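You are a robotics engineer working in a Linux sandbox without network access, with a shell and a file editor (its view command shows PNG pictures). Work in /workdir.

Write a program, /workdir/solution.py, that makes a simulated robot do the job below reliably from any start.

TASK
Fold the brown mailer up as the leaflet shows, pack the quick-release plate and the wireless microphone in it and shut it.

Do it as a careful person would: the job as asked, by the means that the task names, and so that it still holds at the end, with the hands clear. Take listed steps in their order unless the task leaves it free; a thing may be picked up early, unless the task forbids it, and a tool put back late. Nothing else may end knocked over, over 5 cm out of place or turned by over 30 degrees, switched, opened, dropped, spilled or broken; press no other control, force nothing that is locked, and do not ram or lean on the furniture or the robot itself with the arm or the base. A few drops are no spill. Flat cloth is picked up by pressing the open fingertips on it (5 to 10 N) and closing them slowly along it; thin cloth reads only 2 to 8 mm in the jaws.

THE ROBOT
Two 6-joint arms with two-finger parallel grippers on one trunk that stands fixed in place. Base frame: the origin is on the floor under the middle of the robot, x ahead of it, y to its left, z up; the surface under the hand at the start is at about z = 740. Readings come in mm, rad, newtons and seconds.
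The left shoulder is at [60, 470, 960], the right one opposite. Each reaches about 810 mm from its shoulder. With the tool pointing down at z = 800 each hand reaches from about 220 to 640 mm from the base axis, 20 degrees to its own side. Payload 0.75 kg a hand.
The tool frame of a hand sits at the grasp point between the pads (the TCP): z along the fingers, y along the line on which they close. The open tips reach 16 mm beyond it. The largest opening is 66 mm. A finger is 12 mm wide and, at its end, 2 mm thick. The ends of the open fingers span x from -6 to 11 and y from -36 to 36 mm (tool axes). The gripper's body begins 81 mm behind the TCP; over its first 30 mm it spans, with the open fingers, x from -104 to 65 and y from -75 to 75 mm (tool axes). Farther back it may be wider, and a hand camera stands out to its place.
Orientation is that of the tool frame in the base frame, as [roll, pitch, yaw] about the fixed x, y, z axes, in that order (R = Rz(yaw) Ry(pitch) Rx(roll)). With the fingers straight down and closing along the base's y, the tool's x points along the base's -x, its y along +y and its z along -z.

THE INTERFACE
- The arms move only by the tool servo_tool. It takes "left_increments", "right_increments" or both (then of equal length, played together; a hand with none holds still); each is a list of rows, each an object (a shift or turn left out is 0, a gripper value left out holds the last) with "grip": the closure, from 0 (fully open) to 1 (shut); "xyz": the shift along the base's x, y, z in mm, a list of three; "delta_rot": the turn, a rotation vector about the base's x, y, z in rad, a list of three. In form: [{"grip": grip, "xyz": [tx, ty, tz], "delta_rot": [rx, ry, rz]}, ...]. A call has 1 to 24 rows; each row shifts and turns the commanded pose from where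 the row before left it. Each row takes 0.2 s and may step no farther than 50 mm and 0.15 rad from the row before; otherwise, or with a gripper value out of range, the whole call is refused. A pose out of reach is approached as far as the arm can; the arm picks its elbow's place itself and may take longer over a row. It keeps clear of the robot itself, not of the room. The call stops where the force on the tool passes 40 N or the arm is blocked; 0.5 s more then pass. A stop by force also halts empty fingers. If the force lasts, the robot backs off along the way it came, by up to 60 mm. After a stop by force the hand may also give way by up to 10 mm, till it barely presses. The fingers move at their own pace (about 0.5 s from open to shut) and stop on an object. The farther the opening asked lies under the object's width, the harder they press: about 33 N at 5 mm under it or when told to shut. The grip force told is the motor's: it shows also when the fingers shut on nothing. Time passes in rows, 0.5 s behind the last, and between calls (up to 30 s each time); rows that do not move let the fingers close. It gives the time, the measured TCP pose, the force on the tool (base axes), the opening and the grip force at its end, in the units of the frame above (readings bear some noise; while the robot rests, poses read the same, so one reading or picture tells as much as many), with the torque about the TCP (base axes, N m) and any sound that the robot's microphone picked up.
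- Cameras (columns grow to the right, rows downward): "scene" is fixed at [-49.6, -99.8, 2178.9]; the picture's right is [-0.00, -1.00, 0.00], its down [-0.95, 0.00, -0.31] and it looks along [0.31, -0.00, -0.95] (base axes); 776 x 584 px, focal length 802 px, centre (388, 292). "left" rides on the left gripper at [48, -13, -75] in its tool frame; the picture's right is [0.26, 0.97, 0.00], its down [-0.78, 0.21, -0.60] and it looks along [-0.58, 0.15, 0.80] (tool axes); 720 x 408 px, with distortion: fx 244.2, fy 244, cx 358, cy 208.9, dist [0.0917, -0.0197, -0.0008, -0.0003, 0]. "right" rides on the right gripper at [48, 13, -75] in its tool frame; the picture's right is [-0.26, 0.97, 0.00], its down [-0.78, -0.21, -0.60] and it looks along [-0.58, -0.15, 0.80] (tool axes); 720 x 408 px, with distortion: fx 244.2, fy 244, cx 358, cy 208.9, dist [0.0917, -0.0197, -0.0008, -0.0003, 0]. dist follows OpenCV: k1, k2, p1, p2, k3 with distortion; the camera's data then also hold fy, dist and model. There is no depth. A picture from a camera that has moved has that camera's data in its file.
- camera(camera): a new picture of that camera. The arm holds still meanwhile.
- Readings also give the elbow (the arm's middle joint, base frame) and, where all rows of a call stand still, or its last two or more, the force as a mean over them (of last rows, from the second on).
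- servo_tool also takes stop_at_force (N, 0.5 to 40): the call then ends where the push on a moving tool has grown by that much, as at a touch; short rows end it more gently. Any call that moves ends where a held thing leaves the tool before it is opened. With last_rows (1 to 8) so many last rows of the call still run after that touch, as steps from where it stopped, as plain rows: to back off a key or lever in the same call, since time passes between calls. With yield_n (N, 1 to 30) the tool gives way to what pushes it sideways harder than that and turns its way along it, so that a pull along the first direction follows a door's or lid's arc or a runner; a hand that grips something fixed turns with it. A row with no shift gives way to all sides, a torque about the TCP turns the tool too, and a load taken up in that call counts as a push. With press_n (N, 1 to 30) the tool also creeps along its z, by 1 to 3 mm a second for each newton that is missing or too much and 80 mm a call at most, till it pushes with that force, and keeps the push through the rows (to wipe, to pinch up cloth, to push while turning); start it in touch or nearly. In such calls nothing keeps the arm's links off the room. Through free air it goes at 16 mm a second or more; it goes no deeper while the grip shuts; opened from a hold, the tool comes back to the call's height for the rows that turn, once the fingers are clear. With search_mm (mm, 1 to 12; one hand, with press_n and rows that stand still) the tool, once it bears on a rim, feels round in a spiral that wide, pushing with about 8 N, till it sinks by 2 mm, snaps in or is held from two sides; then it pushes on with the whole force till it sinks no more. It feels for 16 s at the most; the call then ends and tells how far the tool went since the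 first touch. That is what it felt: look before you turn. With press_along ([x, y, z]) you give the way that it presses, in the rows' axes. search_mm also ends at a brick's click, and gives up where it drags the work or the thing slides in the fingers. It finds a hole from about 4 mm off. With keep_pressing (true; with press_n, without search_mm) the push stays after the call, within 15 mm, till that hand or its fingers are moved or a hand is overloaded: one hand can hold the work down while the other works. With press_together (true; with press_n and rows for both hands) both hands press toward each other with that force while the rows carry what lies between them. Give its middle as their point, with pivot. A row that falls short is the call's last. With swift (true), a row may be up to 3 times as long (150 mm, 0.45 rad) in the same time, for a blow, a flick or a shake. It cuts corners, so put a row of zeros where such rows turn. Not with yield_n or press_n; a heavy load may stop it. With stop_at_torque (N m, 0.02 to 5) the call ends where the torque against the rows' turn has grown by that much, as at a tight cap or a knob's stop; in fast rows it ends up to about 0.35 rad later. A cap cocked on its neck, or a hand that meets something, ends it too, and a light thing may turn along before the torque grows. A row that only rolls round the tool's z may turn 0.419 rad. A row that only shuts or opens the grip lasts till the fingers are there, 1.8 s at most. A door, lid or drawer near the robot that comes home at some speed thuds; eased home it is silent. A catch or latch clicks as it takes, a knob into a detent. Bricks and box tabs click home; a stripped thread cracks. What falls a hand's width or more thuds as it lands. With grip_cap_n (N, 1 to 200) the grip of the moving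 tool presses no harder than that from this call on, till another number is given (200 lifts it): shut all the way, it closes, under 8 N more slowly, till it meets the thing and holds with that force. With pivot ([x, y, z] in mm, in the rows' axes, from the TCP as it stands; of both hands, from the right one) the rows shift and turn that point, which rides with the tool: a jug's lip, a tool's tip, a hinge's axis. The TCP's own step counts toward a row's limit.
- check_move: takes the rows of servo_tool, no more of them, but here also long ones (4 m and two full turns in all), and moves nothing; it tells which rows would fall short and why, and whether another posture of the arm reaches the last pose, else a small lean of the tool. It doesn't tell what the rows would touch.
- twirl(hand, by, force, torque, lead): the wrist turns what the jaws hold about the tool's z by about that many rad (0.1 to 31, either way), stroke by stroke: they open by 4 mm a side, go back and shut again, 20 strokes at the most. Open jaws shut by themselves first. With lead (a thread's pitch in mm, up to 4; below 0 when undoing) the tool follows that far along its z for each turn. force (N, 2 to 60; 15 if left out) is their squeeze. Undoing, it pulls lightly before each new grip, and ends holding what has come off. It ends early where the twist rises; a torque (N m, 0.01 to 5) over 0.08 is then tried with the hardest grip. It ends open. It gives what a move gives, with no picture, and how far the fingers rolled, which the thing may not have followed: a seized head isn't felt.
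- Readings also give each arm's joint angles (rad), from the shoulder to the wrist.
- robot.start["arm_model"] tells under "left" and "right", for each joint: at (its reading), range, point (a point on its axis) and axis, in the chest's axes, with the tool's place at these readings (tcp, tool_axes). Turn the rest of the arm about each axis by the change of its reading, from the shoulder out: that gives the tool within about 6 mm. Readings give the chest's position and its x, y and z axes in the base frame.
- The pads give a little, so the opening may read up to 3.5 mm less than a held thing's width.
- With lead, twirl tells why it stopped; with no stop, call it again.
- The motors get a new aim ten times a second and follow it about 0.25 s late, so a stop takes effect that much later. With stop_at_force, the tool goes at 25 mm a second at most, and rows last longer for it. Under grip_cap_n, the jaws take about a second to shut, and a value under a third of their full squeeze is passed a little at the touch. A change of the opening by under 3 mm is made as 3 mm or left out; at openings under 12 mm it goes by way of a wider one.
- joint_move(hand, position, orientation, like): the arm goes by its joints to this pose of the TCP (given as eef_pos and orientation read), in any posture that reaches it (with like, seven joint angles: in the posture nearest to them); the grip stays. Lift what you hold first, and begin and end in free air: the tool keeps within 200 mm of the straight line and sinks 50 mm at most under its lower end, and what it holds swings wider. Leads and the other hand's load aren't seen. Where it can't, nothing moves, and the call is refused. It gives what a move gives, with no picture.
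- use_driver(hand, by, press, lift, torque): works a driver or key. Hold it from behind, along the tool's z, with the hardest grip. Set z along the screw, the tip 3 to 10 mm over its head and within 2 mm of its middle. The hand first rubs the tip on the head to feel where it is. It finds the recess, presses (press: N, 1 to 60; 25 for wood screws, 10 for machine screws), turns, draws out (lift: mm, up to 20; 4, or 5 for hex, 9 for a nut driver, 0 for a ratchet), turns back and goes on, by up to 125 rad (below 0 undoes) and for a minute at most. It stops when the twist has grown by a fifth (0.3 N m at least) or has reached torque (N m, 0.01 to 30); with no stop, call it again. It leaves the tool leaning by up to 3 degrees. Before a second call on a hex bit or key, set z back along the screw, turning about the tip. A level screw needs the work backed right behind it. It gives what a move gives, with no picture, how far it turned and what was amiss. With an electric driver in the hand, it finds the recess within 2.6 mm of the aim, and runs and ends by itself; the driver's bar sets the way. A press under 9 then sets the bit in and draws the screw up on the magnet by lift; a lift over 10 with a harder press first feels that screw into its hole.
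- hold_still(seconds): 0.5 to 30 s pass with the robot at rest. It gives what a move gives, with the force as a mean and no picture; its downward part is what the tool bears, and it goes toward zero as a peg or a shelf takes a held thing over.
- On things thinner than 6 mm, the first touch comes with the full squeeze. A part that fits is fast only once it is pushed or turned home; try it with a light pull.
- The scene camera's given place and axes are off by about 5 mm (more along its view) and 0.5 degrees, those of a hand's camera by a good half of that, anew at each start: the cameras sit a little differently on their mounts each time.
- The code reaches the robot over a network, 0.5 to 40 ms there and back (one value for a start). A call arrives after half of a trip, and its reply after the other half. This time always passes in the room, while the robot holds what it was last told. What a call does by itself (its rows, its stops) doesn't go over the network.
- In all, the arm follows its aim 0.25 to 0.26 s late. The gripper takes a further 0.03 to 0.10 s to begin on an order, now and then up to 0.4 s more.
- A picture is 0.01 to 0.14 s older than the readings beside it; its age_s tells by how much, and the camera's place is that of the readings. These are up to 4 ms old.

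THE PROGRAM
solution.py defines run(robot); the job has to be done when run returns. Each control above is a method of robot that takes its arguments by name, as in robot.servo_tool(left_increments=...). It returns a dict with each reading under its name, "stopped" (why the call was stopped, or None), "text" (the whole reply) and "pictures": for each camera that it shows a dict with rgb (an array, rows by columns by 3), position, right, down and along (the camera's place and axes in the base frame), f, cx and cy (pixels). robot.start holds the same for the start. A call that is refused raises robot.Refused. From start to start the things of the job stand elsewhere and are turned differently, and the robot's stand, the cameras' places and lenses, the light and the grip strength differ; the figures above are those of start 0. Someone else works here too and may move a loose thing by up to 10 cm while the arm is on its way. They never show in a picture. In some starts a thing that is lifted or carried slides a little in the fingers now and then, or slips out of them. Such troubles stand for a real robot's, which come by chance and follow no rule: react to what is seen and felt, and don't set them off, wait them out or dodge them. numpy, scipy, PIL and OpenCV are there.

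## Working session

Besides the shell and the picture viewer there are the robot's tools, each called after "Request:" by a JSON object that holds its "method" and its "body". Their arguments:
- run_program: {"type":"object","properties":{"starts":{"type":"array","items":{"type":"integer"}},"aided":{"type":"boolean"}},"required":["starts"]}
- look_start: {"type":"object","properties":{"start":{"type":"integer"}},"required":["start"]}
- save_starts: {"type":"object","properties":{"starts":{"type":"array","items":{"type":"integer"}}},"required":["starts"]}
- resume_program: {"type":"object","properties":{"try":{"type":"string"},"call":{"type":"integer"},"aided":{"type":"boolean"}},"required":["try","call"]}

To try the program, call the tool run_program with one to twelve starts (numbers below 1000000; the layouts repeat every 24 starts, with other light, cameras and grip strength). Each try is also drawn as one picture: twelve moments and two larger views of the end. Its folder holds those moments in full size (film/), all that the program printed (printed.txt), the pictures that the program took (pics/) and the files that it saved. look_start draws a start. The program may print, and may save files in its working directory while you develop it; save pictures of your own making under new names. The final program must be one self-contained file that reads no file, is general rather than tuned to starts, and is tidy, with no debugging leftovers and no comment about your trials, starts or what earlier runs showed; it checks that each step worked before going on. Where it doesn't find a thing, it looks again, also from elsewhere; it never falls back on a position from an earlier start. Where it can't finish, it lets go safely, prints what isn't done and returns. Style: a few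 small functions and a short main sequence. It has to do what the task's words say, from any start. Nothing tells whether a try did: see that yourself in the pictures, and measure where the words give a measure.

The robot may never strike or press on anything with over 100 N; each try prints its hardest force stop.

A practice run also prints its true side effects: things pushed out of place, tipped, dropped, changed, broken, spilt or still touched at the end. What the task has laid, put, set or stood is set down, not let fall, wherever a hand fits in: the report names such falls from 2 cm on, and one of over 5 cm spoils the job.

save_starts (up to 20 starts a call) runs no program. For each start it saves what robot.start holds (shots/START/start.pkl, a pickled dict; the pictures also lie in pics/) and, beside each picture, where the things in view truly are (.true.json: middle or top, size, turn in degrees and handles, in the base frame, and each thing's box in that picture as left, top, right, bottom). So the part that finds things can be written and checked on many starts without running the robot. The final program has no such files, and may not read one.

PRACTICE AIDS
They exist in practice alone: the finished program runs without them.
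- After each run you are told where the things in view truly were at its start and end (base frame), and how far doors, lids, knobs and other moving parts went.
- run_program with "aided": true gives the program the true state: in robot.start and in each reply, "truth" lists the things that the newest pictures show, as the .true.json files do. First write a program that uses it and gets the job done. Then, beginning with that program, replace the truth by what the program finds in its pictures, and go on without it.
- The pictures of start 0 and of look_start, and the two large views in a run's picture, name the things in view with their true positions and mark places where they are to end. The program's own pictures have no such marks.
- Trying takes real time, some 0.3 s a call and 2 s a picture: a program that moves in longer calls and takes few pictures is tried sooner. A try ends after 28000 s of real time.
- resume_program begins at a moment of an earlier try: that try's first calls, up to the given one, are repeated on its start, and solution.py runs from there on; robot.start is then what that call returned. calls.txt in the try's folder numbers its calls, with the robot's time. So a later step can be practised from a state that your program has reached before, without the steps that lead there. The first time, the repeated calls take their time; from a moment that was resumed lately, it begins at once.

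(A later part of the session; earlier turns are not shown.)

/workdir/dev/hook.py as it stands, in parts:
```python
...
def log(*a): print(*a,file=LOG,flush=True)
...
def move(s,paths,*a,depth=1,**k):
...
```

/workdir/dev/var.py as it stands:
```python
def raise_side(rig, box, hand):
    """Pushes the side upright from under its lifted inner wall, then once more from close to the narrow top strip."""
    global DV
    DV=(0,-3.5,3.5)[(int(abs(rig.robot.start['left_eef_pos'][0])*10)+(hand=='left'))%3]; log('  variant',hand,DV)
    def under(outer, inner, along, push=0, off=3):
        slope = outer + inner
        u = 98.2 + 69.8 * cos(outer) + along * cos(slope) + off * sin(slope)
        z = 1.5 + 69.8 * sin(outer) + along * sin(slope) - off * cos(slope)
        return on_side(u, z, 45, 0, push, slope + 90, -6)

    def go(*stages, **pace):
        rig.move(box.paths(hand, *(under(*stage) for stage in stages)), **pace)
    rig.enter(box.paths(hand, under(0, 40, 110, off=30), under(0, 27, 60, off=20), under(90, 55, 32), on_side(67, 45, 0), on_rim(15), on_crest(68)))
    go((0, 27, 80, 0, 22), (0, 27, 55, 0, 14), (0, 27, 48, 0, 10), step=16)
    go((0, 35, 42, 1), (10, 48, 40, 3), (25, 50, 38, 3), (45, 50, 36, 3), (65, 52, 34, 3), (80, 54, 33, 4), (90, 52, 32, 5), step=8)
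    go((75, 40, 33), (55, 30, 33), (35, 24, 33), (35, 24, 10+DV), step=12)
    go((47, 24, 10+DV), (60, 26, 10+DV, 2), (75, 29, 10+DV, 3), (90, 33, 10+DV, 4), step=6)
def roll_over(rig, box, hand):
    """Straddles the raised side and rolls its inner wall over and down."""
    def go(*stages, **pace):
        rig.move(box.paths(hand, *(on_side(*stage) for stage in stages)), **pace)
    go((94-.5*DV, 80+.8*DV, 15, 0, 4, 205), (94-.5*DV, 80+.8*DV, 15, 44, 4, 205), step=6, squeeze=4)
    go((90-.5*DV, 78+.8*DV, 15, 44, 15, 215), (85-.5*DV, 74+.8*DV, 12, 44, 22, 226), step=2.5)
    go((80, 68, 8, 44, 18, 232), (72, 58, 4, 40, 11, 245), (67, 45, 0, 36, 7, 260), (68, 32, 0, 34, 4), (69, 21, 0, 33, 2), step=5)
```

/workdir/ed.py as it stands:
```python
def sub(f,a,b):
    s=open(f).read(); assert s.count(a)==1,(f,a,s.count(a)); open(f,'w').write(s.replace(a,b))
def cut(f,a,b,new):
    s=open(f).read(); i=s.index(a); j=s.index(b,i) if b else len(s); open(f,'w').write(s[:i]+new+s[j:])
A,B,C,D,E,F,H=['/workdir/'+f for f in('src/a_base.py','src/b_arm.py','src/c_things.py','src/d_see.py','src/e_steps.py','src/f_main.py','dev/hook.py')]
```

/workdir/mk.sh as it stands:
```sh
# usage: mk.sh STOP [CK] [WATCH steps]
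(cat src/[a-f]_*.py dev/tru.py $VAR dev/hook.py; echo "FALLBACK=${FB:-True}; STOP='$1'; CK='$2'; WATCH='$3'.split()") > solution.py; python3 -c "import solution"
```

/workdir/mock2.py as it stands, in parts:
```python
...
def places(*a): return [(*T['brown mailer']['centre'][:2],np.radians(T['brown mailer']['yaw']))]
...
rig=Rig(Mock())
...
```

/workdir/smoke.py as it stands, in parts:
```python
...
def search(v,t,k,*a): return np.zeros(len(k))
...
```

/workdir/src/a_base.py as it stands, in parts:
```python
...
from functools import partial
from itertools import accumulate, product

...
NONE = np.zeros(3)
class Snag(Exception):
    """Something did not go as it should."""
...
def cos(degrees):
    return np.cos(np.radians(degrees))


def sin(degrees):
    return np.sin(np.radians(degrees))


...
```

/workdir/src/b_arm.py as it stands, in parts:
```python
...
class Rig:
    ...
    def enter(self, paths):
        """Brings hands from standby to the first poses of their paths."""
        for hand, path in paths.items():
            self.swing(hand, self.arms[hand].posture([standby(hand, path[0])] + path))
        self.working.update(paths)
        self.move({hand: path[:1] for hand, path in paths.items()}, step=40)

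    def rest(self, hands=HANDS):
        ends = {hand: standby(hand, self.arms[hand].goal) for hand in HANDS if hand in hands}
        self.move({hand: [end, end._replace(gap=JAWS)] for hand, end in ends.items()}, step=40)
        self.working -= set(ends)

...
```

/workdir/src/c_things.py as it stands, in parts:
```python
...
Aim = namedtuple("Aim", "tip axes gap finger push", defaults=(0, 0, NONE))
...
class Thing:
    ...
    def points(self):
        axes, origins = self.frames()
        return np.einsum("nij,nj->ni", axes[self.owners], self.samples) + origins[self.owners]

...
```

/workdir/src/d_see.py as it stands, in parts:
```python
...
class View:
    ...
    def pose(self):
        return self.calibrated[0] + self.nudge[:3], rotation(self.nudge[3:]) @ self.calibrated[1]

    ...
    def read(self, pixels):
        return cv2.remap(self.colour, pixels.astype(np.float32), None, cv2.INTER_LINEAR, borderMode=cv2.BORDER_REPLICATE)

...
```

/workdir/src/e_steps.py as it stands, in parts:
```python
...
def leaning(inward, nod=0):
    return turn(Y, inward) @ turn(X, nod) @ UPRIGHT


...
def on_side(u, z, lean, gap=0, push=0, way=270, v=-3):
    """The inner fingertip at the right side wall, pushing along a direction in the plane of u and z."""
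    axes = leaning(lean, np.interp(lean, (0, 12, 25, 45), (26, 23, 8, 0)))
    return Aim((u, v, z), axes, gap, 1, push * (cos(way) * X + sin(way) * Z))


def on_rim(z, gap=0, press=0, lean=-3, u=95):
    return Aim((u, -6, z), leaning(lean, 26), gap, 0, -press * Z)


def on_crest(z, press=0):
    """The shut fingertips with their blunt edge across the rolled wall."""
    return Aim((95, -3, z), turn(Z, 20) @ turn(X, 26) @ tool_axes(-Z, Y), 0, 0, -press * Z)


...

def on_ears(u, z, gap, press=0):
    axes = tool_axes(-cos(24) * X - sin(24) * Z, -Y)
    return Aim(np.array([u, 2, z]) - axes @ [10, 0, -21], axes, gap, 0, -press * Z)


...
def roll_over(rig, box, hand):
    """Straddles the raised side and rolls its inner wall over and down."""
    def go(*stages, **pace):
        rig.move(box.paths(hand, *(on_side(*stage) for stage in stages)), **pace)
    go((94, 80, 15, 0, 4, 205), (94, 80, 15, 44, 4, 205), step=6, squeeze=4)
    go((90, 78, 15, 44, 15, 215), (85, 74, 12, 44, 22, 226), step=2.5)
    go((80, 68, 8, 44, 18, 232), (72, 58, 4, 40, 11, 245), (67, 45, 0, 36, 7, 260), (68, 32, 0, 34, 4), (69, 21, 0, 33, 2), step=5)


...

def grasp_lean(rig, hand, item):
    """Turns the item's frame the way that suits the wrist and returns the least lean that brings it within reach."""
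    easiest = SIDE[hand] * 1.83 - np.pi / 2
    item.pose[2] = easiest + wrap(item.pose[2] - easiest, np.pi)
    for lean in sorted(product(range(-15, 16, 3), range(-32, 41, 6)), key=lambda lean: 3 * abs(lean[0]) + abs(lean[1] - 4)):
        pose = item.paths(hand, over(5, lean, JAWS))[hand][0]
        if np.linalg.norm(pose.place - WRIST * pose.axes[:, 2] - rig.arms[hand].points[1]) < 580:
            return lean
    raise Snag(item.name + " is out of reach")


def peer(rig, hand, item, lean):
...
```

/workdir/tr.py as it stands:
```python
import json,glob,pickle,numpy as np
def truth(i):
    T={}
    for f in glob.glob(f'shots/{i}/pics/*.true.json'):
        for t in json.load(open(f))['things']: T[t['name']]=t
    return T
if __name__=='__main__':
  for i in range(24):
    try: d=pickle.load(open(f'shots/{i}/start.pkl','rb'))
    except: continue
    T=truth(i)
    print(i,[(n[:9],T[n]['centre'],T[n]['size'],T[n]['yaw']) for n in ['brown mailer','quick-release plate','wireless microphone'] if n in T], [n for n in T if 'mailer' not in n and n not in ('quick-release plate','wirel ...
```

```bash
cd /workdir && cat > /tmp/e1.py <<'EOF'
from ed import *
cut(E,'def raise_side(','def on_ears(','''def under(outer, inner, along, push=0, off=3):
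    """The fingertips under the inner wall of a side with these folds, so far along from the top strip."""
    slope = outer + inner
    u = 98.2 + 69.8 * cos(outer) + along * cos(slope) + off * sin(slope)
    z = 1.5 + 69.8 * sin(outer) + along * sin(slope) - off * cos(slope)
    return on_side(u, z, 45, 0, push, slope + 90, -6)


def raise_side(rig, box, hand):
    """Gets a fingertip under the lifted inner wall and pushes the whole side upright."""
    up = [(0, 35, 42, 1), (10, 48, 40, 3), (25, 50, 38, 3), (45, 50, 36, 3), (65, 52, 34, 3), (80, 54, 33, 4), (90, 55, 32, 6)]
    rig.enter(box.paths(hand, under(0, 40, 110, off=30), under(0, 27, 60, off=20), under(*up[-1]), on_side(67, 45, 0), on_rim(15), on_crest(68)))
    rig.move(box.paths(hand, under(0, 27, 80, off=22), under(0, 27, 55, off=14), under(0, 27, 48, off=10)), step=16)
    rig.move(box.paths(hand, *starmap(under, up)), step=8)


''')
cut(E,'def roll_over(','    go((80, 68, 8, 44','''def roll_over(rig, box, hand):
    """Sets the finger close to the top strip, so that both of its creases give, and rolls the inner wall over and down."""
    def go(*stages, aim=on_side, **pace):
        rig.move(box.paths(hand, *starmap(aim, stages)), **pace)
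    go((75, 40, 33), (55, 30, 33), (35, 24, 33), (35, 24, 10), aim=under)
    go((47, 24, 10), (60, 26, 10, 2), (75, 29, 10, 3), (90, 33, 10, 4), aim=under, step=6)
    go((94, 80, 15, 0, 4, 205), (94, 80, 15, 44, 4, 205), step=6, squeeze=4)
    go((90, 78, 15, 44, 15, 215), (85, 74, 12, 44, 22, 226), step=2.5)
''')
sub(A,'from itertools import accumulate, product','from itertools import accumulate, product, starmap')
sub(E,'''            return lean
    raise Snag(item.name + " is out of reach")
''','''            return lean
    draw_near(rig, hand, item)
    raise Snag(item.name + " lay too far out to be grasped")
''')
sub(E,'def grasp_lean(','''def draw_near(rig, hand, item):
    """Presses the fingertips on an item and slides it toward the shoulder."""
    x, y = (item.pose - rig.arms[hand].points[1])[:2]
    stages = ((-20, 70, NONE), (0, 28, NONE), (0, 20, NONE), (0, 20, -8 * Z), (-90, 20, -8 * Z - 4 * Y), (-90, 24, NONE), (-90, 70, NONE))
    paths = item.paths(hand, *(Aim((0, v, z), leaning(0, 45), 16, 0, push) for v, z, push in stages), pose=(*item.pose[:2], np.arctan2(-x, y)))
    rig.enter(paths)
    rig.move(paths, step=8)
    rig.rest(hand)


def grasp_lean(''')
EOF
PYTHONPATH=. python3 /tmp/e1.py && cat > mkvar.py <<'EOF'
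s=open('src/e_steps.py').read()
def fn(n):
    i=s.index('def '+n+'('); return s[i:s.index('\n\n\n',i)]+'\n'
b=fn('roll_over').replace(', 10)',', 10+DV)').replace(', 10, ',', 10+DV, ').replace('    def go(',"    DV=(0,-3.5,3.5)[(int(abs(rig.robot.start['left_eef_pos'][0])*10)+(hand=='left'))%3]; log('  variant',hand,DV)\n    def go(")
b=b.replace('(94, 80,','(94-.5*DV, 80+.8*DV,').replace('(90, 78,','(90-.5*DV, 78+.8*DV,').replace('(85, 74,','(85-.5*DV, 74+.8*DV,')
open('dev/var.py','w').write(b)
EOF
python3 mkvar.py; cat dev/var.py; python3 mock2.py 13 lockL 2>&1 | tail -3 | cut -c1-600
cat > /tmp/t.py <<'EOF'
import sys; sys.argv=['x','17']
src=open('mock2.py').read().split("if __name__")[0]; exec(src)
box.pose[:]=places()[0]
for h,p in (('left',(693,191,-3)),('left',(730,230,-3)),('right',(668,-200,1))):
    rig.rest(); it=items[h]; it.pose[:]=p; low.clear()
    try: print(grasp_lean(rig,h,it))
    except Snag as e: print(e)
    print({k:(round(v),t) for k,(v,t) in low.items() if v<40 and 'leaf' not in k})
EOF
python3 /tmp/t.py; sed -n 1,14p runs/073_start89/log.txt | cut -c1-200; grep -c . runs/073_start89/log.txt; grep locate runs/073_start89/log.txt
```

```text
def roll_over(rig, box, hand):
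    """Sets the finger close to the top strip, so that both of its creases give, and rolls the inner wall over and down."""
    DV=(0,-3.5,3.5)[(int(abs(rig.robot.start['left_eef_pos'][0])*10)+(hand=='left'))%3]; log('  variant',hand,DV)
    def go(*stages, aim=on_side, **pace):
        rig.move(box.paths(hand, *starmap(aim, stages)), **pace)
    go((75, 40, 33), (55, 30, 33), (35, 24, 33), (35, 24, 10+DV), aim=under)
    go((47, 24, 10+DV), (60, 26, 10+DV, 2), (75, 29, 10+DV, 3), (90, 33, 10+DV, 4), aim=under, step=6)
    go((94-.5*DV, 80+.8*DV, 15, 0, 4, 205), (94-.5*DV, 80+.8*DV, 15, 44, 4, 205), step=6, squeeze=4)
    go((90-.5*DV, 78+.8*DV, 15, 44, 15, 215), (85-.5*DV, 74+.8*DV, 12, 44, 22, 226), step=2.5)
    go((80, 68, 8, 44, 18, 232), (72, 58, 4, 40, 11, 245), (67, 45, 0, 36, 7, 260), (68, 32, 0, 34, 4), (69, 21, 0, 33, 2), step=5)
lockR liml(J2)=39 limr(J5)=40 leafr(14.b0@[ 618. -286.  969.])=31
lockL hands(l.rail/rail)=30
time 604 calls 322 pics 118
the quick-release plate lay too far out to be grasped
{'liml': (22, 'J2'), 'elbl': (39, ''), 'J5l': (0, '')}
the quick-release plate lay too far out to be grasped
{'liml': (14, 'J2'), 'elbl': (33, ''), 'J5l': (1, '')}
(12, 28)
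{}
# survey call 0 t 0
  cal 11 / 13 gauge [2.9 5.8 0.3] 3s
  locate quick 0.60 at [634.0, 241.0, 748.0] err [0.6 0.1 0.5]
  locate micro 0.34 at [284.0, -228.0, 749.0] err [3.9 0.1 0.3]
# parkL call 28 t 25.3
  peer 0.92 0.80 0.00 at [649.0, 228.0, 748.0] err [-12.6 16.8 0.2]
  SNAG park the quick-release plate is not where it was
    . 37 withdraw l[3,2,1] 
  locate quick 0.57 at [693.0, 191.0, 748.0] err [0.7 -0.8 0.2]
  SNAG park the quick-release plate is out of reach
  locate quick 0.56 at [693.0, 191.0, 748.0] err [0.6 -0.4 0.0]
  SNAG park the quick-release plate is out of reach
  locate quick 0.55 at [693.0, 191.0, 748.0] err [0.7 -0.7 0.3]
  SNAG park the quick-release plate is out of reach
18
  locate quick 0.60 at [634.0, 241.0, 748.0] err [0.6 0.1 0.5]
  locate micro 0.34 at [284.0, -228.0, 749.0] err [3.9 0.1 0.3]
  locate quick 0.57 at [693.0, 191.0, 748.0] err [0.7 -0.8 0.2]
  locate quick 0.56 at [693.0, 191.0, 748.0] err [0.6 -0.4 0.0]
  locate quick 0.55 at [693.0, 191.0, 748.0] err [0.7 -0.7 0.3]
  locate quick 0.57 at [693.0, 191.0, 748.0] err [0.7 -0.7 0.2]
  locate quick 0.54 at [693.0, 191.0, 748.0] err [1.0 -1.2 0.3]
```

```bash
cd /workdir && cat > /tmp/e1.py <<'EOF'
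from ed import *
cut(E,'def draw_near(','def grasp_lean(','''def draw_near(rig, hand, item):
    """Presses the fingertips on an item and slides it toward the shoulder."""
    def at(v, z, press=0):
        return Aim((0, v, z), leaning(0, 42 + v / 4), 16, 0, -press * (Z - Y * v / 180))
    x, y = (item.pose - rig.arms[hand].points[1])[:2]
    paths = item.paths(hand, at(-80, 80), at(0, 40), at(0, 20), at(0, 20, 8), at(-90, 20, 8), at(-90, 24), at(-90, 80),
                       pose=(*item.pose[:2], np.arctan2(-x, y)))
    rig.enter(paths)
    rig.move(paths, step=8)
    rig.rest(hand)


''')
EOF
PYTHONPATH=. python3 /tmp/e1.py; python3 /tmp/t.py;  VAR=dev/var.py FB=False sh mk.sh "" "" "roll_over split" && python3 smoke.py 0 1 | tail -2
```

```text
the quick-release plate lay too far out to be grasped
{'liml': (20, 'J2'), 'elbl': (37, ''), 'J5l': (20, '')}
the quick-release plate lay too far out to be grasped
{'liml': (12, 'J2'), 'elbl': (31, ''), 'J5l': (26, '')}
(12, 28)
{}
END call 593 t 426
calls 426
```

Request:
{"method": "run_program", "body": {"starts": [89,76,77,61,51,93], "aided": true}}

```text
start 89: the program ran to its end; ended at 954 s after 610 calls; force stops 0; side effects: none; picture: runs/074_start89/film.png
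truly, at the start (base frame, mm): brown mailer middle [365.0, -16.0, 741.0], turned -59.0 degrees; quick-release plate middle [634.0, 241.0, 748.0], turned -171.0 degrees; brown mailer inside top [368.0, -13.0, 743.0], turned -59.0 degrees; wireless microphone middle [284.0, -228.0, 749.0], turned -3.0 degrees; brown mailer right front ear middle [349.0, -168.0, 741.0], turned to -0.0 degrees (shut 90.0, open 0.0); brown mailer right wall top middle [450.0, -157.0, 741.0], turned to 0.0 degrees (shut 90.0, open 0.0); brown mailer right outer wall middle [432.0, -127.0, 741.0], turned to 0.0 degrees (shut 90.0, open 0.0); brown mailer right inner wall middle [468.0, -186.0, 741.0], turned to 0.0 degrees (shut 90.0, open 0.0); brown mailer front wall middle [285.0, -63.0, 741.0], turned to 0.0 degrees (shut 90.0, open 0.0); brown mailer right back ear middle [506.0, -73.0, 741.0], turned to 0.0 degrees (shut 90.0, open 0.0); brown mailer back wall middle [444.0, 33.0, 741.0], turned to -0.0 degrees (shut 90.0, open 0.0); brown mailer left front ear middle [223.0, 42.0, 741.0], turned to -0.0 degrees (shut 90.0, open 0.0); brown mailer right lid wing middle [580.0, -14.0, 741.0], turned to 0.0 degrees (shut 90.0, open 0.0); brown mailer left outer wall middle [297.0, 96.0, 741.0], turned to 0.0 degrees (shut 90.0, open 0.0); brown mailer lid middle [523.0, 80.0, 741.0], turned to -0.0 degrees (shut 90.0, open 0.0); folded teal t-shirt middle [329.0, 1059.0, 771.0], turned -89.0 degrees
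truly, at the end (base frame, mm): brown mailer middle [358.0, 6.0, 741.0], turned -91.0 degrees; brown mailer left wall top middle [360.0, 101.0, 805.0], turned to 80.6 degrees (shut 90.0, open 0.0); brown mailer left outer wall middle [360.0, 105.0, 773.0], turned to 89.6 degrees (shut 90.0, open 0.0); brown mailer right wall top middle [357.0, -89.0, 805.0], turned to 80.3 degrees (shut 90.0, open 0.0); brown mailer left inner wall middle [360.0, 97.0, 775.0], turned to 98.7 degrees (shut 90.0, open 0.0); brown mailer right outer wall middle [357.0, -92.0, 773.0], turned to 89.6 degrees (shut 90.0, open 0.0); brown mailer left lid wing middle [360.0, 93.0, 779.0], turned to 89.1 degrees (shut 90.0, open 0.0); brown mailer right inner wall middle [357.0, -85.0, 775.0], turned to 98.9 degrees (shut 90.0, open 0.0); brown mailer lid middle [359.0, 6.0, 802.0], turned to 91.1 degrees (shut 90.0, open 0.0); brown mailer front wall middle [296.0, 7.0, 773.0], turned to 89.2 degrees (shut 90.0, open 0.0); brown mailer tuck flap middle [299.0, 7.0, 772.0], turned to 88.5 degrees (shut 90.0, open 0.0); brown mailer back wall middle [419.0, 5.0, 773.0], turned to 91.1 degrees (shut 90.0, open 0.0); leaflet middle [750.0, -277.0, 873.0], turned -80.0 degrees
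truly, parts that move: brown mailer right front ear turns from 90 (shut) to 0 (open) degrees: -0 at the start, -16.7 to 169.8 on the way, 89.5 at the end; brown mailer right wall top turns from 90 (shut) to 0 (open) degrees: 0 at the start, 0 to 91.5 on the way, 80.3 at the end; brown mailer right outer wall turns from 90 (shut) to 0 (open) degrees: 0 at the start, 0 to 92.1 on the way, 89.6 at the end; brown mailer right inner wall turns from 90 (shut) to 0 (open) degrees: 0 at the start, 0 to 110 on the way, 98.9 at the end; brown mailer front wall turns from 90 (shut) to 0 (open) degrees: 0 at the start, 0 to 139.1 on the way, 89.2 at the end; brown mailer right back ear turns from 90 (shut) to 0 (open) degrees: 0 at the start, -17.3 to 163.6 on the way, 89.5 at the end; brown mailer back wall turns from 90 (shut) to 0 (open) degrees: -0 at the start, -0.4 to 138.9 on the way, 91.1 at the end; brown mailer left front ear turns from 90 (shut) to 0 (open) degrees: -0 at the start, -16.5 to 171.5 on the way, 89.5 at the end

start 76: the program ran to its end; ended at 931 s after 592 calls; force stops 0; side effects: none; picture: runs/074_start76/film.png
truly, at the start (base frame, mm): brown mailer middle [281.0, -4.0, 741.0], turned -73.0 degrees; quick-release plate middle [632.0, 256.0, 748.0], turned 3.0 degrees; brown mailer inside top [285.0, -3.0, 743.0], turned -73.0 degrees; wireless microphone middle [381.0, -326.0, 749.0], turned -113.0 degrees; brown mailer right inner wall middle [338.0, -195.0, 741.0], turned to 0.0 degrees (shut 90.0, open 0.0); brown mailer right wall top middle [329.0, -162.0, 741.0], turned to 0.0 degrees (shut 90.0, open 0.0); brown mailer right outer wall middle [319.0, -129.0, 741.0], turned to 0.0 degrees (shut 90.0,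 open 0.0); brown mailer right back ear middle [404.0, -95.0, 741.0], turned to 0.0 degrees (shut 90.0, open 0.0); brown mailer right lid wing middle [491.0, -57.0, 741.0], turned to 0.0 degrees (shut 90.0, open 0.0); brown mailer right front ear middle [228.0, -148.0, 741.0], turned to -0.0 degrees (shut 90.0, open 0.0); brown mailer back wall middle [371.0, 22.0, 741.0], turned to -0.0 degrees (shut 90.0, open 0.0); brown mailer lid middle [458.0, 48.0, 741.0], turned to -0.0 degrees (shut 90.0, open 0.0); brown mailer front wall middle [193.0, -31.0, 741.0], turned to 0.0 degrees (shut 90.0, open 0.0); brown mailer tuck flap middle [542.0, 74.0, 741.0], turned to -0.0 degrees (shut 90.0, open 0.0); folded teal t-shirt middle [329.0, 1009.0, 771.0], turned -89.0 degrees; brown mailer left back ear middle [334.0, 139.0, 741.0], turned to 0.0 degrees (shut 90.0, open 0.0)
truly, at the end (base frame, mm): brown mailer middle [363.0, -8.0, 741.0], turned -94.0 degrees; brown mailer right wall top middle [357.0, -103.0, 805.0], turned to 79.0 degrees (shut 90.0, open 0.0); brown mailer right outer wall middle [357.0, -106.0, 773.0], turned to 89.7 degrees (shut 90.0, open 0.0); brown mailer right inner wall middle [358.0, -99.0, 775.0], turned to 100.2 degrees (shut 90.0, open 0.0); brown mailer left wall top middle [369.0, 87.0, 805.0], turned to 80.5 degrees (shut 90.0, open 0.0); brown mailer left outer wall middle [369.0, 91.0, 773.0], turned to 89.6 degrees (shut 90.0, open 0.0); brown mailer left inner wall middle [369.0, 84.0, 775.0], turned to 98.8 degrees (shut 90.0, open 0.0); brown mailer left lid wing middle [369.0, 80.0, 779.0], turned to 89.1 degrees (shut 90.0, open 0.0); brown mailer lid middle [363.0, -8.0, 802.0], turned to 91.0 degrees (shut 90.0, open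 0.0); brown mailer front wall middle [301.0, -4.0, 773.0], turned to 89.2 degrees (shut 90.0, open 0.0); brown mailer back wall middle [424.0, -11.0, 773.0], turned to 91.2 degrees (shut 90.0, open 0.0); leaflet middle [731.0, -397.0, 873.0], turned -92.0 degrees
truly, parts that move: brown mailer right inner wall turns from 90 (shut) to 0 (open) degrees: 0 at the start, 0 to 109.7 on the way, 100.2 at the end; brown mailer right wall top turns from 90 (shut) to 0 (open) degrees: 0 at the start, -0.1 to 87.3 on the way, 79 at the end; brown mailer right outer wall turns from 90 (shut) to 0 (open) degrees: 0 at the start, -0.1 to 92 on the way, 89.7 at the end; brown mailer right back ear turns from 90 (shut) to 0 (open) degrees: 0 at the start, -17.1 to 165.7 on the way, 89.6 at the end; brown mailer right lid wing turns from 90 (shut) to 0 (open) degrees: 0 at the start, 0 to 107 on the way, 89.1 at the end; brown mailer right front ear turns from 90 (shut) to 0 (open) degrees: -0 at the start, -16.4 to 171.9 on the way, 89.6 at the end; brown mailer back wall turns from 90 (shut) to 0 (open) degrees: -0 at the start, -0.3 to 138.4 on the way, 91.2 at the end; brown mailer lid turns from 90 (shut) to 0 (open) degrees: -0 at the start, -2 to 91 on the way, 91 at the end

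start 77: the program ran to its end; ended at 962 s after 615 calls; force stops 0; side effects: none; picture: runs/074_start77/film.png
truly, at the start (base frame, mm): brown mailer middle [357.0, 32.0, 741.0], turned -96.0 degrees; quick-release plate middle [603.0, 224.0, 748.0], turned 65.0 degrees; brown mailer inside top [361.0, 32.0, 743.0], turned -96.0 degrees; wireless microphone middle [421.0, -226.0, 749.0], turned 139.0 degrees; brown mailer right inner wall middle [336.0, -166.0, 741.0], turned to 0.0 degrees (shut 90.0, open 0.0); brown mailer right wall top middle [340.0, -132.0, 741.0], turned to 0.0 degrees (shut 90.0, open 0.0); brown mailer left inner wall middle [378.0, 230.0, 741.0], turned to 0.0 degrees (shut 90.0, open 0.0); brown mailer right outer wall middle [343.0, -97.0, 741.0], turned to 0.0 degrees (shut 90.0, open 0.0); brown mailer left wall top middle [374.0, 196.0, 741.0], turned to 0.0 degrees (shut 90.0, open 0.0); brown mailer right back ear middle [435.0, -99.0, 741.0], turned to 0.0 degrees (shut 90.0, open 0.0); brown mailer left outer wall middle [371.0, 161.0, 741.0], turned to 0.0 degrees (shut 90.0, open 0.0); brown mailer left back ear middle [461.0, 144.0, 741.0], turned to 0.0 degrees (shut 90.0, open 0.0); brown mailer right front ear middle [253.0, -80.0, 741.0], turned to -0.0 degrees (shut 90.0, open 0.0); brown mailer right lid wing middle [530.0, -97.0, 741.0], turned to 0.0 degrees (shut 90.0, open 0.0); brown mailer left front ear middle [279.0, 163.0, 741.0], turned to -0.0 degrees (shut 90.0, open 0.0); brown mailer left lid wing middle [553.0, 122.0, 741.0], turned to 0.0 degrees (shut 90.0, open 0.0)
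truly, at the end (base frame, mm): brown mailer middle [357.0, 11.0, 741.0], turned -93.0 degrees; brown mailer left wall top middle [362.0, 106.0, 805.0], turned to 81.0 degrees (shut 90.0, open 0.0); brown mailer left outer wall middle [362.0, 110.0, 773.0], turned to 89.6 degrees (shut 90.0, open 0.0); brown mailer left inner wall middle [362.0, 103.0, 775.0], turned to 98.3 degrees (shut 90.0, open 0.0); brown mailer left lid wing middle [362.0, 99.0, 779.0], turned to 89.1 degrees (shut 90.0, open 0.0); brown mailer right wall top middle [353.0, -84.0, 805.0], turned to 81.2 degrees (shut 90.0, open 0.0); brown mailer right outer wall middle [353.0, -87.0, 773.0], turned to 89.6 degrees (shut 90.0, open 0.0); brown mailer right inner wall middle [353.0, -80.0, 775.0], turned to 98.0 degrees (shut 90.0, open 0.0); brown mailer right lid wing middle [354.0, -76.0, 779.0], turned to 89.1 degrees (shut 90.0, open 0.0); brown mailer lid middle [358.0, 11.0, 802.0], turned to 91.1 degrees (shut 90.0, open 0.0); brown mailer front wall middle [296.0, 14.0, 773.0], turned to 89.2 degrees (shut 90.0, open 0.0); brown mailer tuck flap middle [299.0, 14.0, 772.0], turned to 88.5 degrees (shut 90.0, open 0.0); brown mailer back wall middle [418.0, 8.0, 773.0], turned to 91.1 degrees (shut 90.0, open 0.0)
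truly, parts that move: brown mailer right inner wall turns from 90 (shut) to 0 (open) degrees: 0 at the start, 0 to 110.1 on the way, 98 at the end; brown mailer right wall top turns from 90 (shut) to 0 (open) degrees: 0 at the start, 0 to 95.3 on the way, 81.2 at the end; brown mailer left inner wall turns from 90 (shut) to 0 (open) degrees: 0 at the start, -0.1 to 108.7 on the way, 98.3 at the end; brown mailer right outer wall turns from 90 (shut) to 0 (open) degrees: 0 at the start, -0.1 to 92.9 on the way, 89.6 at the end; brown mailer left wall top turns from 90 (shut) to 0 (open) degrees: 0 at the start, 0 to 98.9 on the way, 81 at the end; brown mailer right back ear turns from 90 (shut) to 0 (open) degrees: 0 at the start, -17.1 to 163.3 on the way, 89.6 at the end; brown mailer left outer wall turns from 90 (shut) to 0 (open) degrees: 0 at the start, -0.1 to 90.4 on the way, 89.6 at the end; brown mailer left back ear turns from 90 (shut) to 0 (open) degrees: 0 at the start, -16.7 to 167.2 on the way, 89.6 at the end

start 61: the program ran to its end; ended at 984 s after 648 calls; force stops 0; side effects: none; picture: runs/074_start61/film.png
truly, at the start (base frame, mm): brown mailer middle [287.0, -17.0, 741.0], turned -85.0 degrees; quick-release plate middle [507.0, 217.0, 748.0], turned 1.0 degrees; brown mailer inside top [291.0, -17.0, 743.0], turned -85.0 degrees; wireless microphone middle [451.0, -298.0, 749.0], turned 132.0 degrees; brown mailer right inner wall middle [305.0, -215.0, 741.0], turned to 0.0 degrees (shut 90.0, open 0.0); brown mailer right wall top middle [302.0, -181.0, 741.0], turned to 0.0 degrees (shut 90.0, open 0.0); brown mailer right back ear middle [389.0, -131.0, 741.0], turned to 0.0 degrees (shut 90.0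, open 0.0); brown mailer right outer wall middle [298.0, -146.0, 741.0], turned to 0.0 degrees (shut 90.0, open 0.0); brown mailer left back ear middle [367.0, 113.0, 741.0], turned to 0.0 degrees (shut 90.0, open 0.0); brown mailer left outer wall middle [275.0, 113.0, 741.0], turned to 0.0 degrees (shut 90.0, open 0.0); brown mailer left wall top middle [272.0, 147.0, 741.0], turned to 0.0 degrees (shut 90.0, open 0.0); brown mailer left inner wall middle [269.0, 181.0, 741.0], turned to 0.0 degrees (shut 90.0, open 0.0); brown mailer right lid wing middle [481.0, -110.0, 741.0], turned to 0.0 degrees (shut 90.0, open 0.0); brown mailer left lid wing middle [461.0, 110.0, 741.0], turned to 0.0 degrees (shut 90.0, open 0.0); brown mailer left front ear middle [184.0, 97.0, 741.0], turned to -0.0 degrees (shut 90.0, open 0.0); brown mailer back wall middle [380.0, -9.0, 741.0], turned to -0.0 degrees (shut 90.0, open 0.0)
truly, at the end (base frame, mm): brown mailer middle [356.0, 5.0, 741.0], turned -91.0 degrees; brown mailer left wall top middle [357.0, 100.0, 805.0], turned to 80.9 degrees (shut 90.0, open 0.0); brown mailer left outer wall middle [357.0, 104.0, 773.0], turned to 89.6 degrees (shut 90.0, open 0.0); brown mailer right wall top middle [355.0, -90.0, 805.0], turned to 81.0 degrees (shut 90.0, open 0.0); brown mailer left inner wall middle [357.0, 96.0, 775.0], turned to 98.4 degrees (shut 90.0, open 0.0); brown mailer left lid wing middle [357.0, 92.0, 779.0], turned to 89.1 degrees (shut 90.0, open 0.0); brown mailer right outer wall middle [355.0, -93.0, 773.0], turned to 89.6 degrees (shut 90.0, open 0.0); brown mailer right inner wall middle [355.0, -86.0, 775.0], turned to 98.3 degrees (shut 90.0, open 0.0); brown mailer right lid wing middle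 [355.0, -82.0, 779.0], turned to 89.1 degrees (shut 90.0, open 0.0); brown mailer lid middle [356.0, 5.0, 802.0], turned to 91.1 degrees (shut 90.0, open 0.0); brown mailer front wall middle [294.0, 6.0, 773.0], turned to 89.2 degrees (shut 90.0, open 0.0); brown mailer tuck flap middle [297.0, 6.0, 772.0], turned to 88.5 degrees (shut 90.0, open 0.0); brown mailer back wall middle [417.0, 4.0, 773.0], turned to 91.1 degrees (shut 90.0, open 0.0); leaflet middle [742.0, -335.0, 873.0], turned -100.0 degrees
truly, parts that move: brown mailer right inner wall turns from 90 (shut) to 0 (open) degrees: 0 at the start, 0 to 110.2 on the way, 98.3 at the end; brown mailer right wall top turns from 90 (shut) to 0 (open) degrees: 0 at the start, 0 to 94.8 on the way, 81 at the end; brown mailer right back ear turns from 90 (shut) to 0 (open) degrees: 0 at the start, -16.9 to 164.7 on the way, 89.5 at the end; brown mailer right outer wall turns from 90 (shut) to 0 (open) degrees: 0 at the start, -0.4 to 92.2 on the way, 89.6 at the end; brown mailer left back ear turns from 90 (shut) to 0 (open) degrees: 0 at the start, -17.3 to 163.9 on the way, 89.6 at the end; brown mailer left outer wall turns from 90 (shut) to 0 (open) degrees: 0 at the start, -0.1 to 90.4 on the way, 89.6 at the end; brown mailer left wall top turns from 90 (shut) to 0 (open) degrees: 0 at the start, 0 to 98.8 on the way, 80.9 at the end; brown mailer left inner wall turns from 90 (shut) to 0 (open) degrees: 0 at the start, 0 to 109.8 on the way, 98.4 at the end
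Backing off: the item is not in the fingers

start 51: the program ran to its end; ended at 995 s after 654 calls; force stops 0; side effects: none; picture: runs/074_start51/film.png
truly, at the start (base frame, mm): brown mailer middle [323.0, -104.0, 741.0], turned -87.0 degrees; quick-release plate middle [510.0, 250.0, 748.0], turned -156.0 degrees; brown mailer inside top [327.0, -104.0, 743.0], turned -87.0 degrees; wireless microphone middle [474.0, -288.0, 749.0], turned -93.0 degrees; brown mailer right back ear middle [421.0, -221.0, 741.0], turned to 0.0 degrees (shut 90.0, open 0.0); brown mailer right outer wall middle [330.0, -234.0, 741.0], turned to 0.0 degrees (shut 90.0, open 0.0); brown mailer right wall top middle [331.0, -268.0, 741.0], turned to 0.0 degrees (shut 90.0, open 0.0); brown mailer right inner wall middle [333.0, -303.0, 741.0], turned to 0.0 degrees (shut 90.0, open 0.0); brown mailer right lid wing middle [514.0, -204.0, 741.0], turned to 0.0 degrees (shut 90.0, open 0.0); brown mailer back wall middle [416.0, -99.0, 741.0], turned to -0.0 degrees (shut 90.0, open 0.0); brown mailer right front ear middle [238.0, -231.0, 741.0], turned to -0.0 degrees (shut 90.0, open 0.0); brown mailer lid middle [507.0, -94.0, 741.0], turned to -0.0 degrees (shut 90.0, open 0.0); brown mailer left wall top middle [314.0, 61.0, 741.0], turned to 0.0 degrees (shut 90.0, open 0.0); brown mailer left inner wall middle [312.0, 95.0, 741.0], turned to 0.0 degrees (shut 90.0, open 0.0); brown mailer front wall middle [230.0, -109.0, 741.0], turned to 0.0 degrees (shut 90.0, open 0.0); brown mailer left outer wall middle [316.0, 26.0, 741.0], turned to 0.0 degrees (shut 90.0, open 0.0)
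truly, at the end (base frame, mm): brown mailer middle [366.0, -7.0, 741.0], turned -92.0 degrees; brown mailer right wall top middle [363.0, -102.0, 805.0], turned to 82.0 degrees (shut 90.0, open 0.0); brown mailer right outer wall middle [363.0, -105.0, 773.0], turned to 89.6 degrees (shut 90.0, open 0.0); brown mailer right inner wall middle [363.0, -98.0, 774.0], turned to 97.3 degrees (shut 90.0, open 0.0); brown mailer right lid wing middle [364.0, -94.0, 779.0], turned to 89.1 degrees (shut 90.0, open 0.0); brown mailer left wall top middle [369.0, 88.0, 805.0], turned to 80.4 degrees (shut 90.0, open 0.0); brown mailer left outer wall middle [369.0, 92.0, 773.0], turned to 89.6 degrees (shut 90.0, open 0.0); brown mailer left inner wall middle [369.0, 85.0, 775.0], turned to 98.8 degrees (shut 90.0, open 0.0); brown mailer left lid wing middle [370.0, 81.0, 779.0], turned to 89.1 degrees (shut 90.0, open 0.0); brown mailer lid middle [367.0, -7.0, 802.0], turned to 91.4 degrees (shut 90.0, open 0.0); brown mailer front wall middle [304.0, -5.0, 773.0], turned to 89.2 degrees (shut 90.0, open 0.0); brown mailer tuck flap middle [308.0, -5.0, 772.0], turned to 88.1 degrees (shut 90.0, open 0.0); brown mailer back wall middle [427.0, -9.0, 773.0], turned to 90.8 degrees (shut 90.0, open 0.0); leaflet middle [701.0, -414.0, 873.0], turned -96.0 degrees
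truly, parts that move: brown mailer right back ear turns from 90 (shut) to 0 (open) degrees: 0 at the start, -17.1 to 162.1 on the way, 89.5 at the end; brown mailer right outer wall turns from 90 (shut) to 0 (open) degrees: 0 at the start, -0.4 to 93 on the way, 89.6 at the end; brown mailer right wall top turns from 90 (shut) to 0 (open) degrees: 0 at the start, 0 to 98.2 on the way, 82 at the end; brown mailer right inner wall turns from 90 (shut) to 0 (open) degrees: 0 at the start, -0.1 to 109 on the way, 97.3 at the end; brown mailer right lid wing turns from 90 (shut) to 0 (open) degrees: 0 at the start, -0.3 to 106.6 on the way, 89.1 at the end; brown mailer back wall turns from 90 (shut) to 0 (open) degrees: -0 at the start, -0.1 to 138.7 on the way, 90.8 at the end; brown mailer right front ear turns from 90 (shut) to 0 (open) degrees: -0 at the start, -16.5 to 170.9 on the way, 89.5 at the end; brown mailer lid turns from 90 (shut) to 0 (open) degrees: -0 at the start, -1.2 to 91.4 on the way, 91.4 at the end
Backing off: the item is not in the fingers

start 93: the program ran to its end; ended at 854 s after 596 calls; force stops 2, the hardest at 40 N; side effects: none; picture: runs/074_start93/film.png
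truly, at the start (base frame, mm): brown mailer middle [321.0, -18.0, 741.0], turned -61.0 degrees; quick-release plate middle [570.0, 232.0, 748.0], turned 66.0 degrees; brown mailer inside top [324.0, -16.0, 743.0], turned -61.0 degrees; wireless microphone middle [286.0, -317.0, 749.0], turned -12.0 degrees; brown mailer right inner wall middle [416.0, -193.0, 741.0], turned to 0.0 degrees (shut 90.0, open 0.0); brown mailer right wall top middle [400.0, -162.0, 741.0], turned to 0.0 degrees (shut 90.0, open 0.0); brown mailer right outer wall middle [383.0, -132.0, 741.0], turned to 0.0 degrees (shut 90.0, open 0.0); brown mailer right front ear middle [299.0, -169.0, 741.0], turned to -0.0 degrees (shut 90.0, open 0.0); brown mailer right back ear middle [460.0, -81.0, 741.0], turned to 0.0 degrees (shut 90.0, open 0.0); brown mailer front wall middle [239.0, -62.0, 741.0], turned to 0.0 degrees (shut 90.0, open 0.0); brown mailer back wall middle [403.0, 27.0, 741.0], turned to -0.0 degrees (shut 90.0, open 0.0); brown mailer right lid wing middle [536.0, -26.0, 741.0], turned to 0.0 degrees (shut 90.0, open 0.0); leaflet middle [678.0, -387.0, 873.0], turned -104.0 degrees; brown mailer lid middle [483.0, 71.0, 741.0], turned to -0.0 degrees (shut 90.0, open 0.0); brown mailer left front ear middle [182.0, 46.0, 741.0], turned to -0.0 degrees (shut 90.0, open 0.0); brown mailer left outer wall middle [258.0, 96.0, 741.0], turned to 0.0 degrees (shut 90.0, open 0.0)
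truly, at the end (base frame, mm): brown mailer middle [403.0, 3.0, 741.0], turned -93.0 degrees; quick-release plate middle [396.0, 431.0, 748.0], turned -32.0 degrees; brown mailer inside top [407.0, 2.0, 743.0], turned -93.0 degrees; wireless microphone middle [403.0, -431.0, 749.0], turned 33.0 degrees; brown mailer left wall top middle [411.0, 139.0, 794.0], turned to 52.9 degrees (shut 90.0, open 0.0); brown mailer left inner wall middle [409.0, 112.0, 813.0], turned to 45.6 degrees (shut 90.0, open 0.0); brown mailer left outer wall middle [410.0, 121.0, 766.0], turned to 51.4 degrees (shut 90.0, open 0.0); brown mailer left front ear middle [374.0, 101.0, 772.0], turned to 87.0 degrees (shut 90.0, open 0.0); brown mailer right lid wing middle [461.0, -111.0, 865.0], turned to 0.3 degrees (shut 90.0, open 0.0); brown mailer right wall top middle [398.0, -92.0, 805.0], turned to 83.2 degrees (shut 90.0, open 0.0); brown mailer left lid wing middle [473.0, 109.0, 865.0], turned to 0.2 degrees (shut 90.0, open 0.0); brown mailer right front ear middle [363.0, -90.0, 772.0], turned to 89.5 degrees (shut 90.0, open 0.0); brown mailer right outer wall middle [398.0, -96.0, 773.0], turned to 89.6 degrees (shut 90.0, open 0.0); brown mailer right inner wall middle [398.0, -89.0, 774.0], turned to 96.1 degrees (shut 90.0, open 0.0); brown mailer left back ear middle [443.0, 97.0, 772.0], turned to 86.2 degrees (shut 90.0, open 0.0); leaflet middle [678.0, -387.0, 873.0], turned -104.0 degrees
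truly, parts that move: brown mailer right inner wall turns from 90 (shut) to 0 (open) degrees: 0 at the start, 0 to 108.1 on the way, 96.1 at the end; brown mailer right wall top turns from 90 (shut) to 0 (open) degrees: 0 at the start, 0 to 98.2 on the way, 83.2 at the end; brown mailer right outer wall turns from 90 (shut) to 0 (open) degrees: 0 at the start, 0 to 92.2 on the way, 89.6 at the end; brown mailer right front ear turns from 90 (shut) to 0 (open) degrees: -0 at the start, -16.4 to 169.4 on the way, 89.5 at the end; brown mailer right back ear turns from 90 (shut) to 0 (open) degrees: 0 at the start, -16.7 to 163.2 on the way, 89.5 at the end; brown mailer front wall turns from 90 (shut) to 0 (open) degrees: 0 at the start, 0 to 139.1 on the way, 88.9 at the end; brown mailer back wall turns from 90 (shut) to 0 (open) degrees: -0 at the start, -0.3 to 138.4 on the way, 89 at the end; brown mailer right lid wing turns from 90 (shut) to 0 (open) degrees: 0 at the start, 0 to 0.4 on the way, 0.3 at the end
Backing off: the side has not rolled over
Backing off: stopped in row 3 (left hand): the force on the tool passed its limit at 40 N (the readings are from after the stop); the commanded pose is now the measured one
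Backing off: stopped in row 3 (left hand): the force on the tool passed its limit at 40 N (the readings are from after the stop); the commanded pose is now the measured one
FAIL lockL the side does not lock
```

```bash
cd /workdir && cat > rolls.py <<'EOF'
import sys,re,glob
for d in sorted(glob.glob(f'runs/{sys.argv[1]}_start*')):
    L=open(d+'/log.txt').read().split('\n'); i=0
    for i,l in enumerate(L):
        if 'variant' not in l: continue
        h=l.split()[1][0]; out=[]; j=i+1
        while 'roll_over' in L[j] or '!' in L[j]:
            g=lambda k:(re.search(r' %s%s(-?\d+)'%(h,k),L[j]) or [0,'0'])[1]
            out.append(f"{g('o')}/{g('t')}/{g('i')}"); j+=1
        s=[]
        while 'seat_tabs' in L[j] or '!' in L[j] or 'SNAG' in L[j]:
            s.append('C' if 'click' in L[j] else 'X' if 'seat' not in L[j] else L[j].split('seat_tabs')[1].strip()[1:]); j+=1
        print(d[-2:],h,l.split()[2],' '.join(out[int(sys.argv[2]):]),'|',' '.join(s))
EOF
python3 rolls.py 074 4; sed -n '/# lockL/,/look/p' runs/074_start93/log.txt | cut -c1-150
```

```text
51 r -3.5 52/1/23 61/1/23 76/1/23 90/5/25 90/11/33 90/3/26 90/16/38 90/51/38 90/72/38 87/86/43 89/98/49 89/98/55 89/98/63 | [1,6,5]w8.4 C [-1,6,6]w9.5 [-2,5,2]w8.4 [0,1,-1]
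51 l 3.5 46/1/24 60/1/24 78/1/24 90/7/31 90/10/38 90/9/40 90/22/50 90/44/51 90/61/51 90/77/49 88/89/50 90/99/50 90/99/54 | [3,0,3]w8.7 C [1,0,3]w9.5 [0,1,0]w8.4 [1,1,-1]
61 r 3.5 52/1/24 61/1/24 77/1/24 90/4/28 90/10/40 90/7/39 90/17/52 90/33/57 90/50/60 89/66/59 88/80/61 90/88/58 89/95/59 | [2,2,3]w8.6 [2,3,11]w8.6 [2,2,7]w8.4 [0,-1,-1] C [1,-1,1]
61 l 0 47/1/24 62/1/24 77/1/24 90/6/28 90/12/39 90/10/39 90/23/50 90/41/51 90/55/51 90/71/50 90/87/50 90/94/51 90/99/55 | [5,0,4]w8.4 C [2,0,0]w9.7 [-3,1,-4]w8.1 [2,-2,2]
76 r 3.5 52/1/24 61/1/24 76/1/24 90/5/28 90/10/40 90/8/39 90/18/52 90/34/55 90/52/57 90/70/56 89/81/58 89/85/64 89/87/69 | [2,2,1]w8.4 C [-2,1,-3]w9.7 [-3,1,-5]w8.1 [2,1,1]
76 l 0 46/1/23 62/1/23 77/1/23 90/7/28 90/12/39 90/8/38 90/26/48 90/49/48 90/61/48 90/78/47 88/93/48 90/99/51 90/99/55 | [4,0,3]w8.4 C [-1,1,-3]w9.7 [-4,1,-7]w8.1 [0,0,0]
77 r 3.5 52/1/23 60/1/23 76/1/23 90/4/24 90/9/33 90/7/34 91/17/46 90/35/49 90/56/49 90/76/48 88/85/53 89/94/51 89/95/59 | [2,2,3]w8.5 [2,2,11]w8.5 [2,2,8]w8.5 [1,1,0] C [1,0,-1]
77 l 0 45/1/24 60/1/24 76/1/24 90/5/27 90/11/38 90/10/37 90/26/49 90/45/50 90/60/50 90/76/49 88/88/51 89/98/49 90/99/54 | [5,-1,5]w8.5 C [-2,0,-3]w9.5 [-5,1,-6]w8.2 [2,0,0]
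89 r -3.5 52/1/24 60/1/24 76/1/24 90/4/24 92/10/33 90/3/25 92/12/30 92/50/34 91/71/36 88/89/43 89/91/57 89/91/68 89/92/72 | [1,7,6]w8.5 C [-2,7,3]w9.5 [-3,5,-1]w8.3 [2,0,0]
89 l 3.5 44/1/23 60/1/23 76/1/23 90/4/26 90/9/36 90/7/35 90/19/48 90/37/51 90/54/51 90/73/50 88/88/49 89/98/49 89/98/52 | [4,-1,7]w8.4 C [0,0,1]w9.2 [-3,0,-3]w8.3 [1,1,0]
93 r 0 52/1/23 59/1/23 75/1/23 90/2/23 90/9/31 90/5/29 90/20/41 90/44/44 90/65/44 87/85/43 89/95/49 89/98/52 89/98/58 | [1,4,5]w8.6 C [-2,3,0]w9.6 [-3,3,-3]w8.4 [2,0,0]
93 l -3.5 45/1/25 60/1/25 76/1/25 90/1/25 90/8/32 90/8/34 90/24/48 90/46/51 90/58/51 90/73/50 88/86/52 89/98/51 90/99/52 | [2,-5,5]w17.8 X
93 l -3.5 46/52/45 46/52/45 46/52/45 55/55/46 53/58/49 50/59/50 56/66/50 56/83/31 59/85/28 63/81/32 0/0/0 65/72/42 | X
93 l -3.5 48/53/46 48/53/46 48/53/46 57/56/47 54/57/48 50/59/51 56/66/50 56/88/26 59/85/28 62/74/41 0/0/0 64/67/48 | X
# lockL call 425 t 654.4
    . 428 roll_second_side r[-2,-1,-2] 
    . 429 pinch r[-2,-2,-4]w8.4 
    . 430 roll_second_side r[-2,-2,-3]w8.4 
    . 433 raise_side l[0,2,-1] 
    . 435 raise_side l[-2,-2,-1] 
  variant left -3.5
    . 437 roll_over l[-2,3,-3] [400.0, 7.0, 742.0] -92.0  F88 lfe88 lbe88 lo74 lt4 li31 rfe90 rbe90 ro90 rt82 ri98
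    . 439 roll_over l[-1,1,-1] [400.0, 7.0, 742.0] -92.0  F88 lfe87 lbe86 lo54 lt2 li27 rfe90 rbe90 ro90 rt82 ri98
    . 441 roll_over l[-1,1,-2] [400.0, 7.0, 742.0] -92.0  F88 lfe87 lbe84 lo41 lt1 li25 rfe90 rbe90 ro90 rt82 ri98
    . 443 roll_over l[0,1,0] [400.0, 7.0, 742.0] -92.0  F88 lfe87 lbe84 lo41 lt1 li25 rfe90 rbe90 ro90 rt82 ri98
    . 445 roll_over l[2,0,-2] [400.0, 7.0, 742.0] -92.0  F88 lfe87 lbe84 lo45 lt1 li25 rfe90 rbe90 ro90 rt82 ri98
    . 447 roll_over l[0,-1,0] [400.0, 7.0, 742.0] -92.0  F88 lfe87 lbe86 lo60 lt1 li25 rfe90 rbe90 ro90 rt82 ri98
    . 449 roll_over l[-2,-2,0] [400.0, 7.0, 742.0] -92.0  F88 lfe88 lbe88 lo76 lt1 li25 rfe90 rbe90 ro90 rt82 ri98
    . 451 roll_over l[-2,-1,-1] [400.0, 7.0, 742.0] -92.0  F88 lfe90 lbe90 lo90 lt1 li25 rfe90 rbe90 ro90 rt82 ri98
    . 453 roll_over l[-1,-1,1] [401.0, 6.0, 741.0] -93.0  F88 lfe90 lbe90 lo90 lt8 li32 rfe90 rbe90 ro90 rt82 ri98
    . 455 roll_over l[-1,-3,3] [401.0, 6.0, 741.0] -93.0  F88 lfe90 lbe90 lo90 lt8 li34 rfe90 rbe90 ro90 rt83 ri98
    . 457 roll_over l[-4,-10,2] [400.0, 6.0, 741.0] -93.0  F88 lfe90 lbe90 lo90 lt24 li48 rfe90 rbe90 ro90 rt83 ri98
    . 459 roll_over l[-11,-15,-2] [400.0, 6.0, 741.0] -93.0  F88 lfe90 lbe90 lo90 lt46 li51 rfe90 rbe90 ro90 rt83 ri98
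    . 461 roll_over l[-10,-12,-4] [400.0, 6.0, 741.0] -93.0  F88 lfe90 lbe90 lo90 lt58 li51 rfe90 rbe90 ro90 rt83 ri98
    . 463 roll_over l[-7,-5,-4] [400.0, 6.0, 741.0] -93.0  F88 lfe90 lbe90 lo90 lt73 li50 rfe90 rbe90 ro90 rt83 ri98
    . 465 roll_over l[-4,-2,-3] [400.0, 6.0, 741.0] -93.0  F88 lfe89 lbe89 lo88 lt86 li52 rfe90 rbe90 ro90 rt83 ri98
    . 467 roll_over l[-2,-2,-2]w32.6 [400.0, 6.0, 741.0] -93.0  F88 B88 lfe90 lbe90 lo89 lt98 li51 rfe90 rbe90 ro90 rt83 ri98
    . 469 roll_over l[2,-3,2] [400.0, 6.0, 741.0] -93.0  F88 B88 lfe90 lbe90 lo90 lt99 li52 rfe90 rbe90 ro90 rt83 ri98
    . 470 seat_tabs l[2,-5,5]w17.8 
  SNAG roll_second_side the side has not rolled over
    . 471 withdraw l[-1,-1,2] 
    . 473 withdraw r[0,1,-1] 
  look 0.45 2.3s at (398 7 -91.2)  err [1.0 1.2 -0.1] F88 B88 L-1 lfe87 lbe85 lo51 lt53(0) li46(22) rfe90 ro90 rt83 ri97(103)
```

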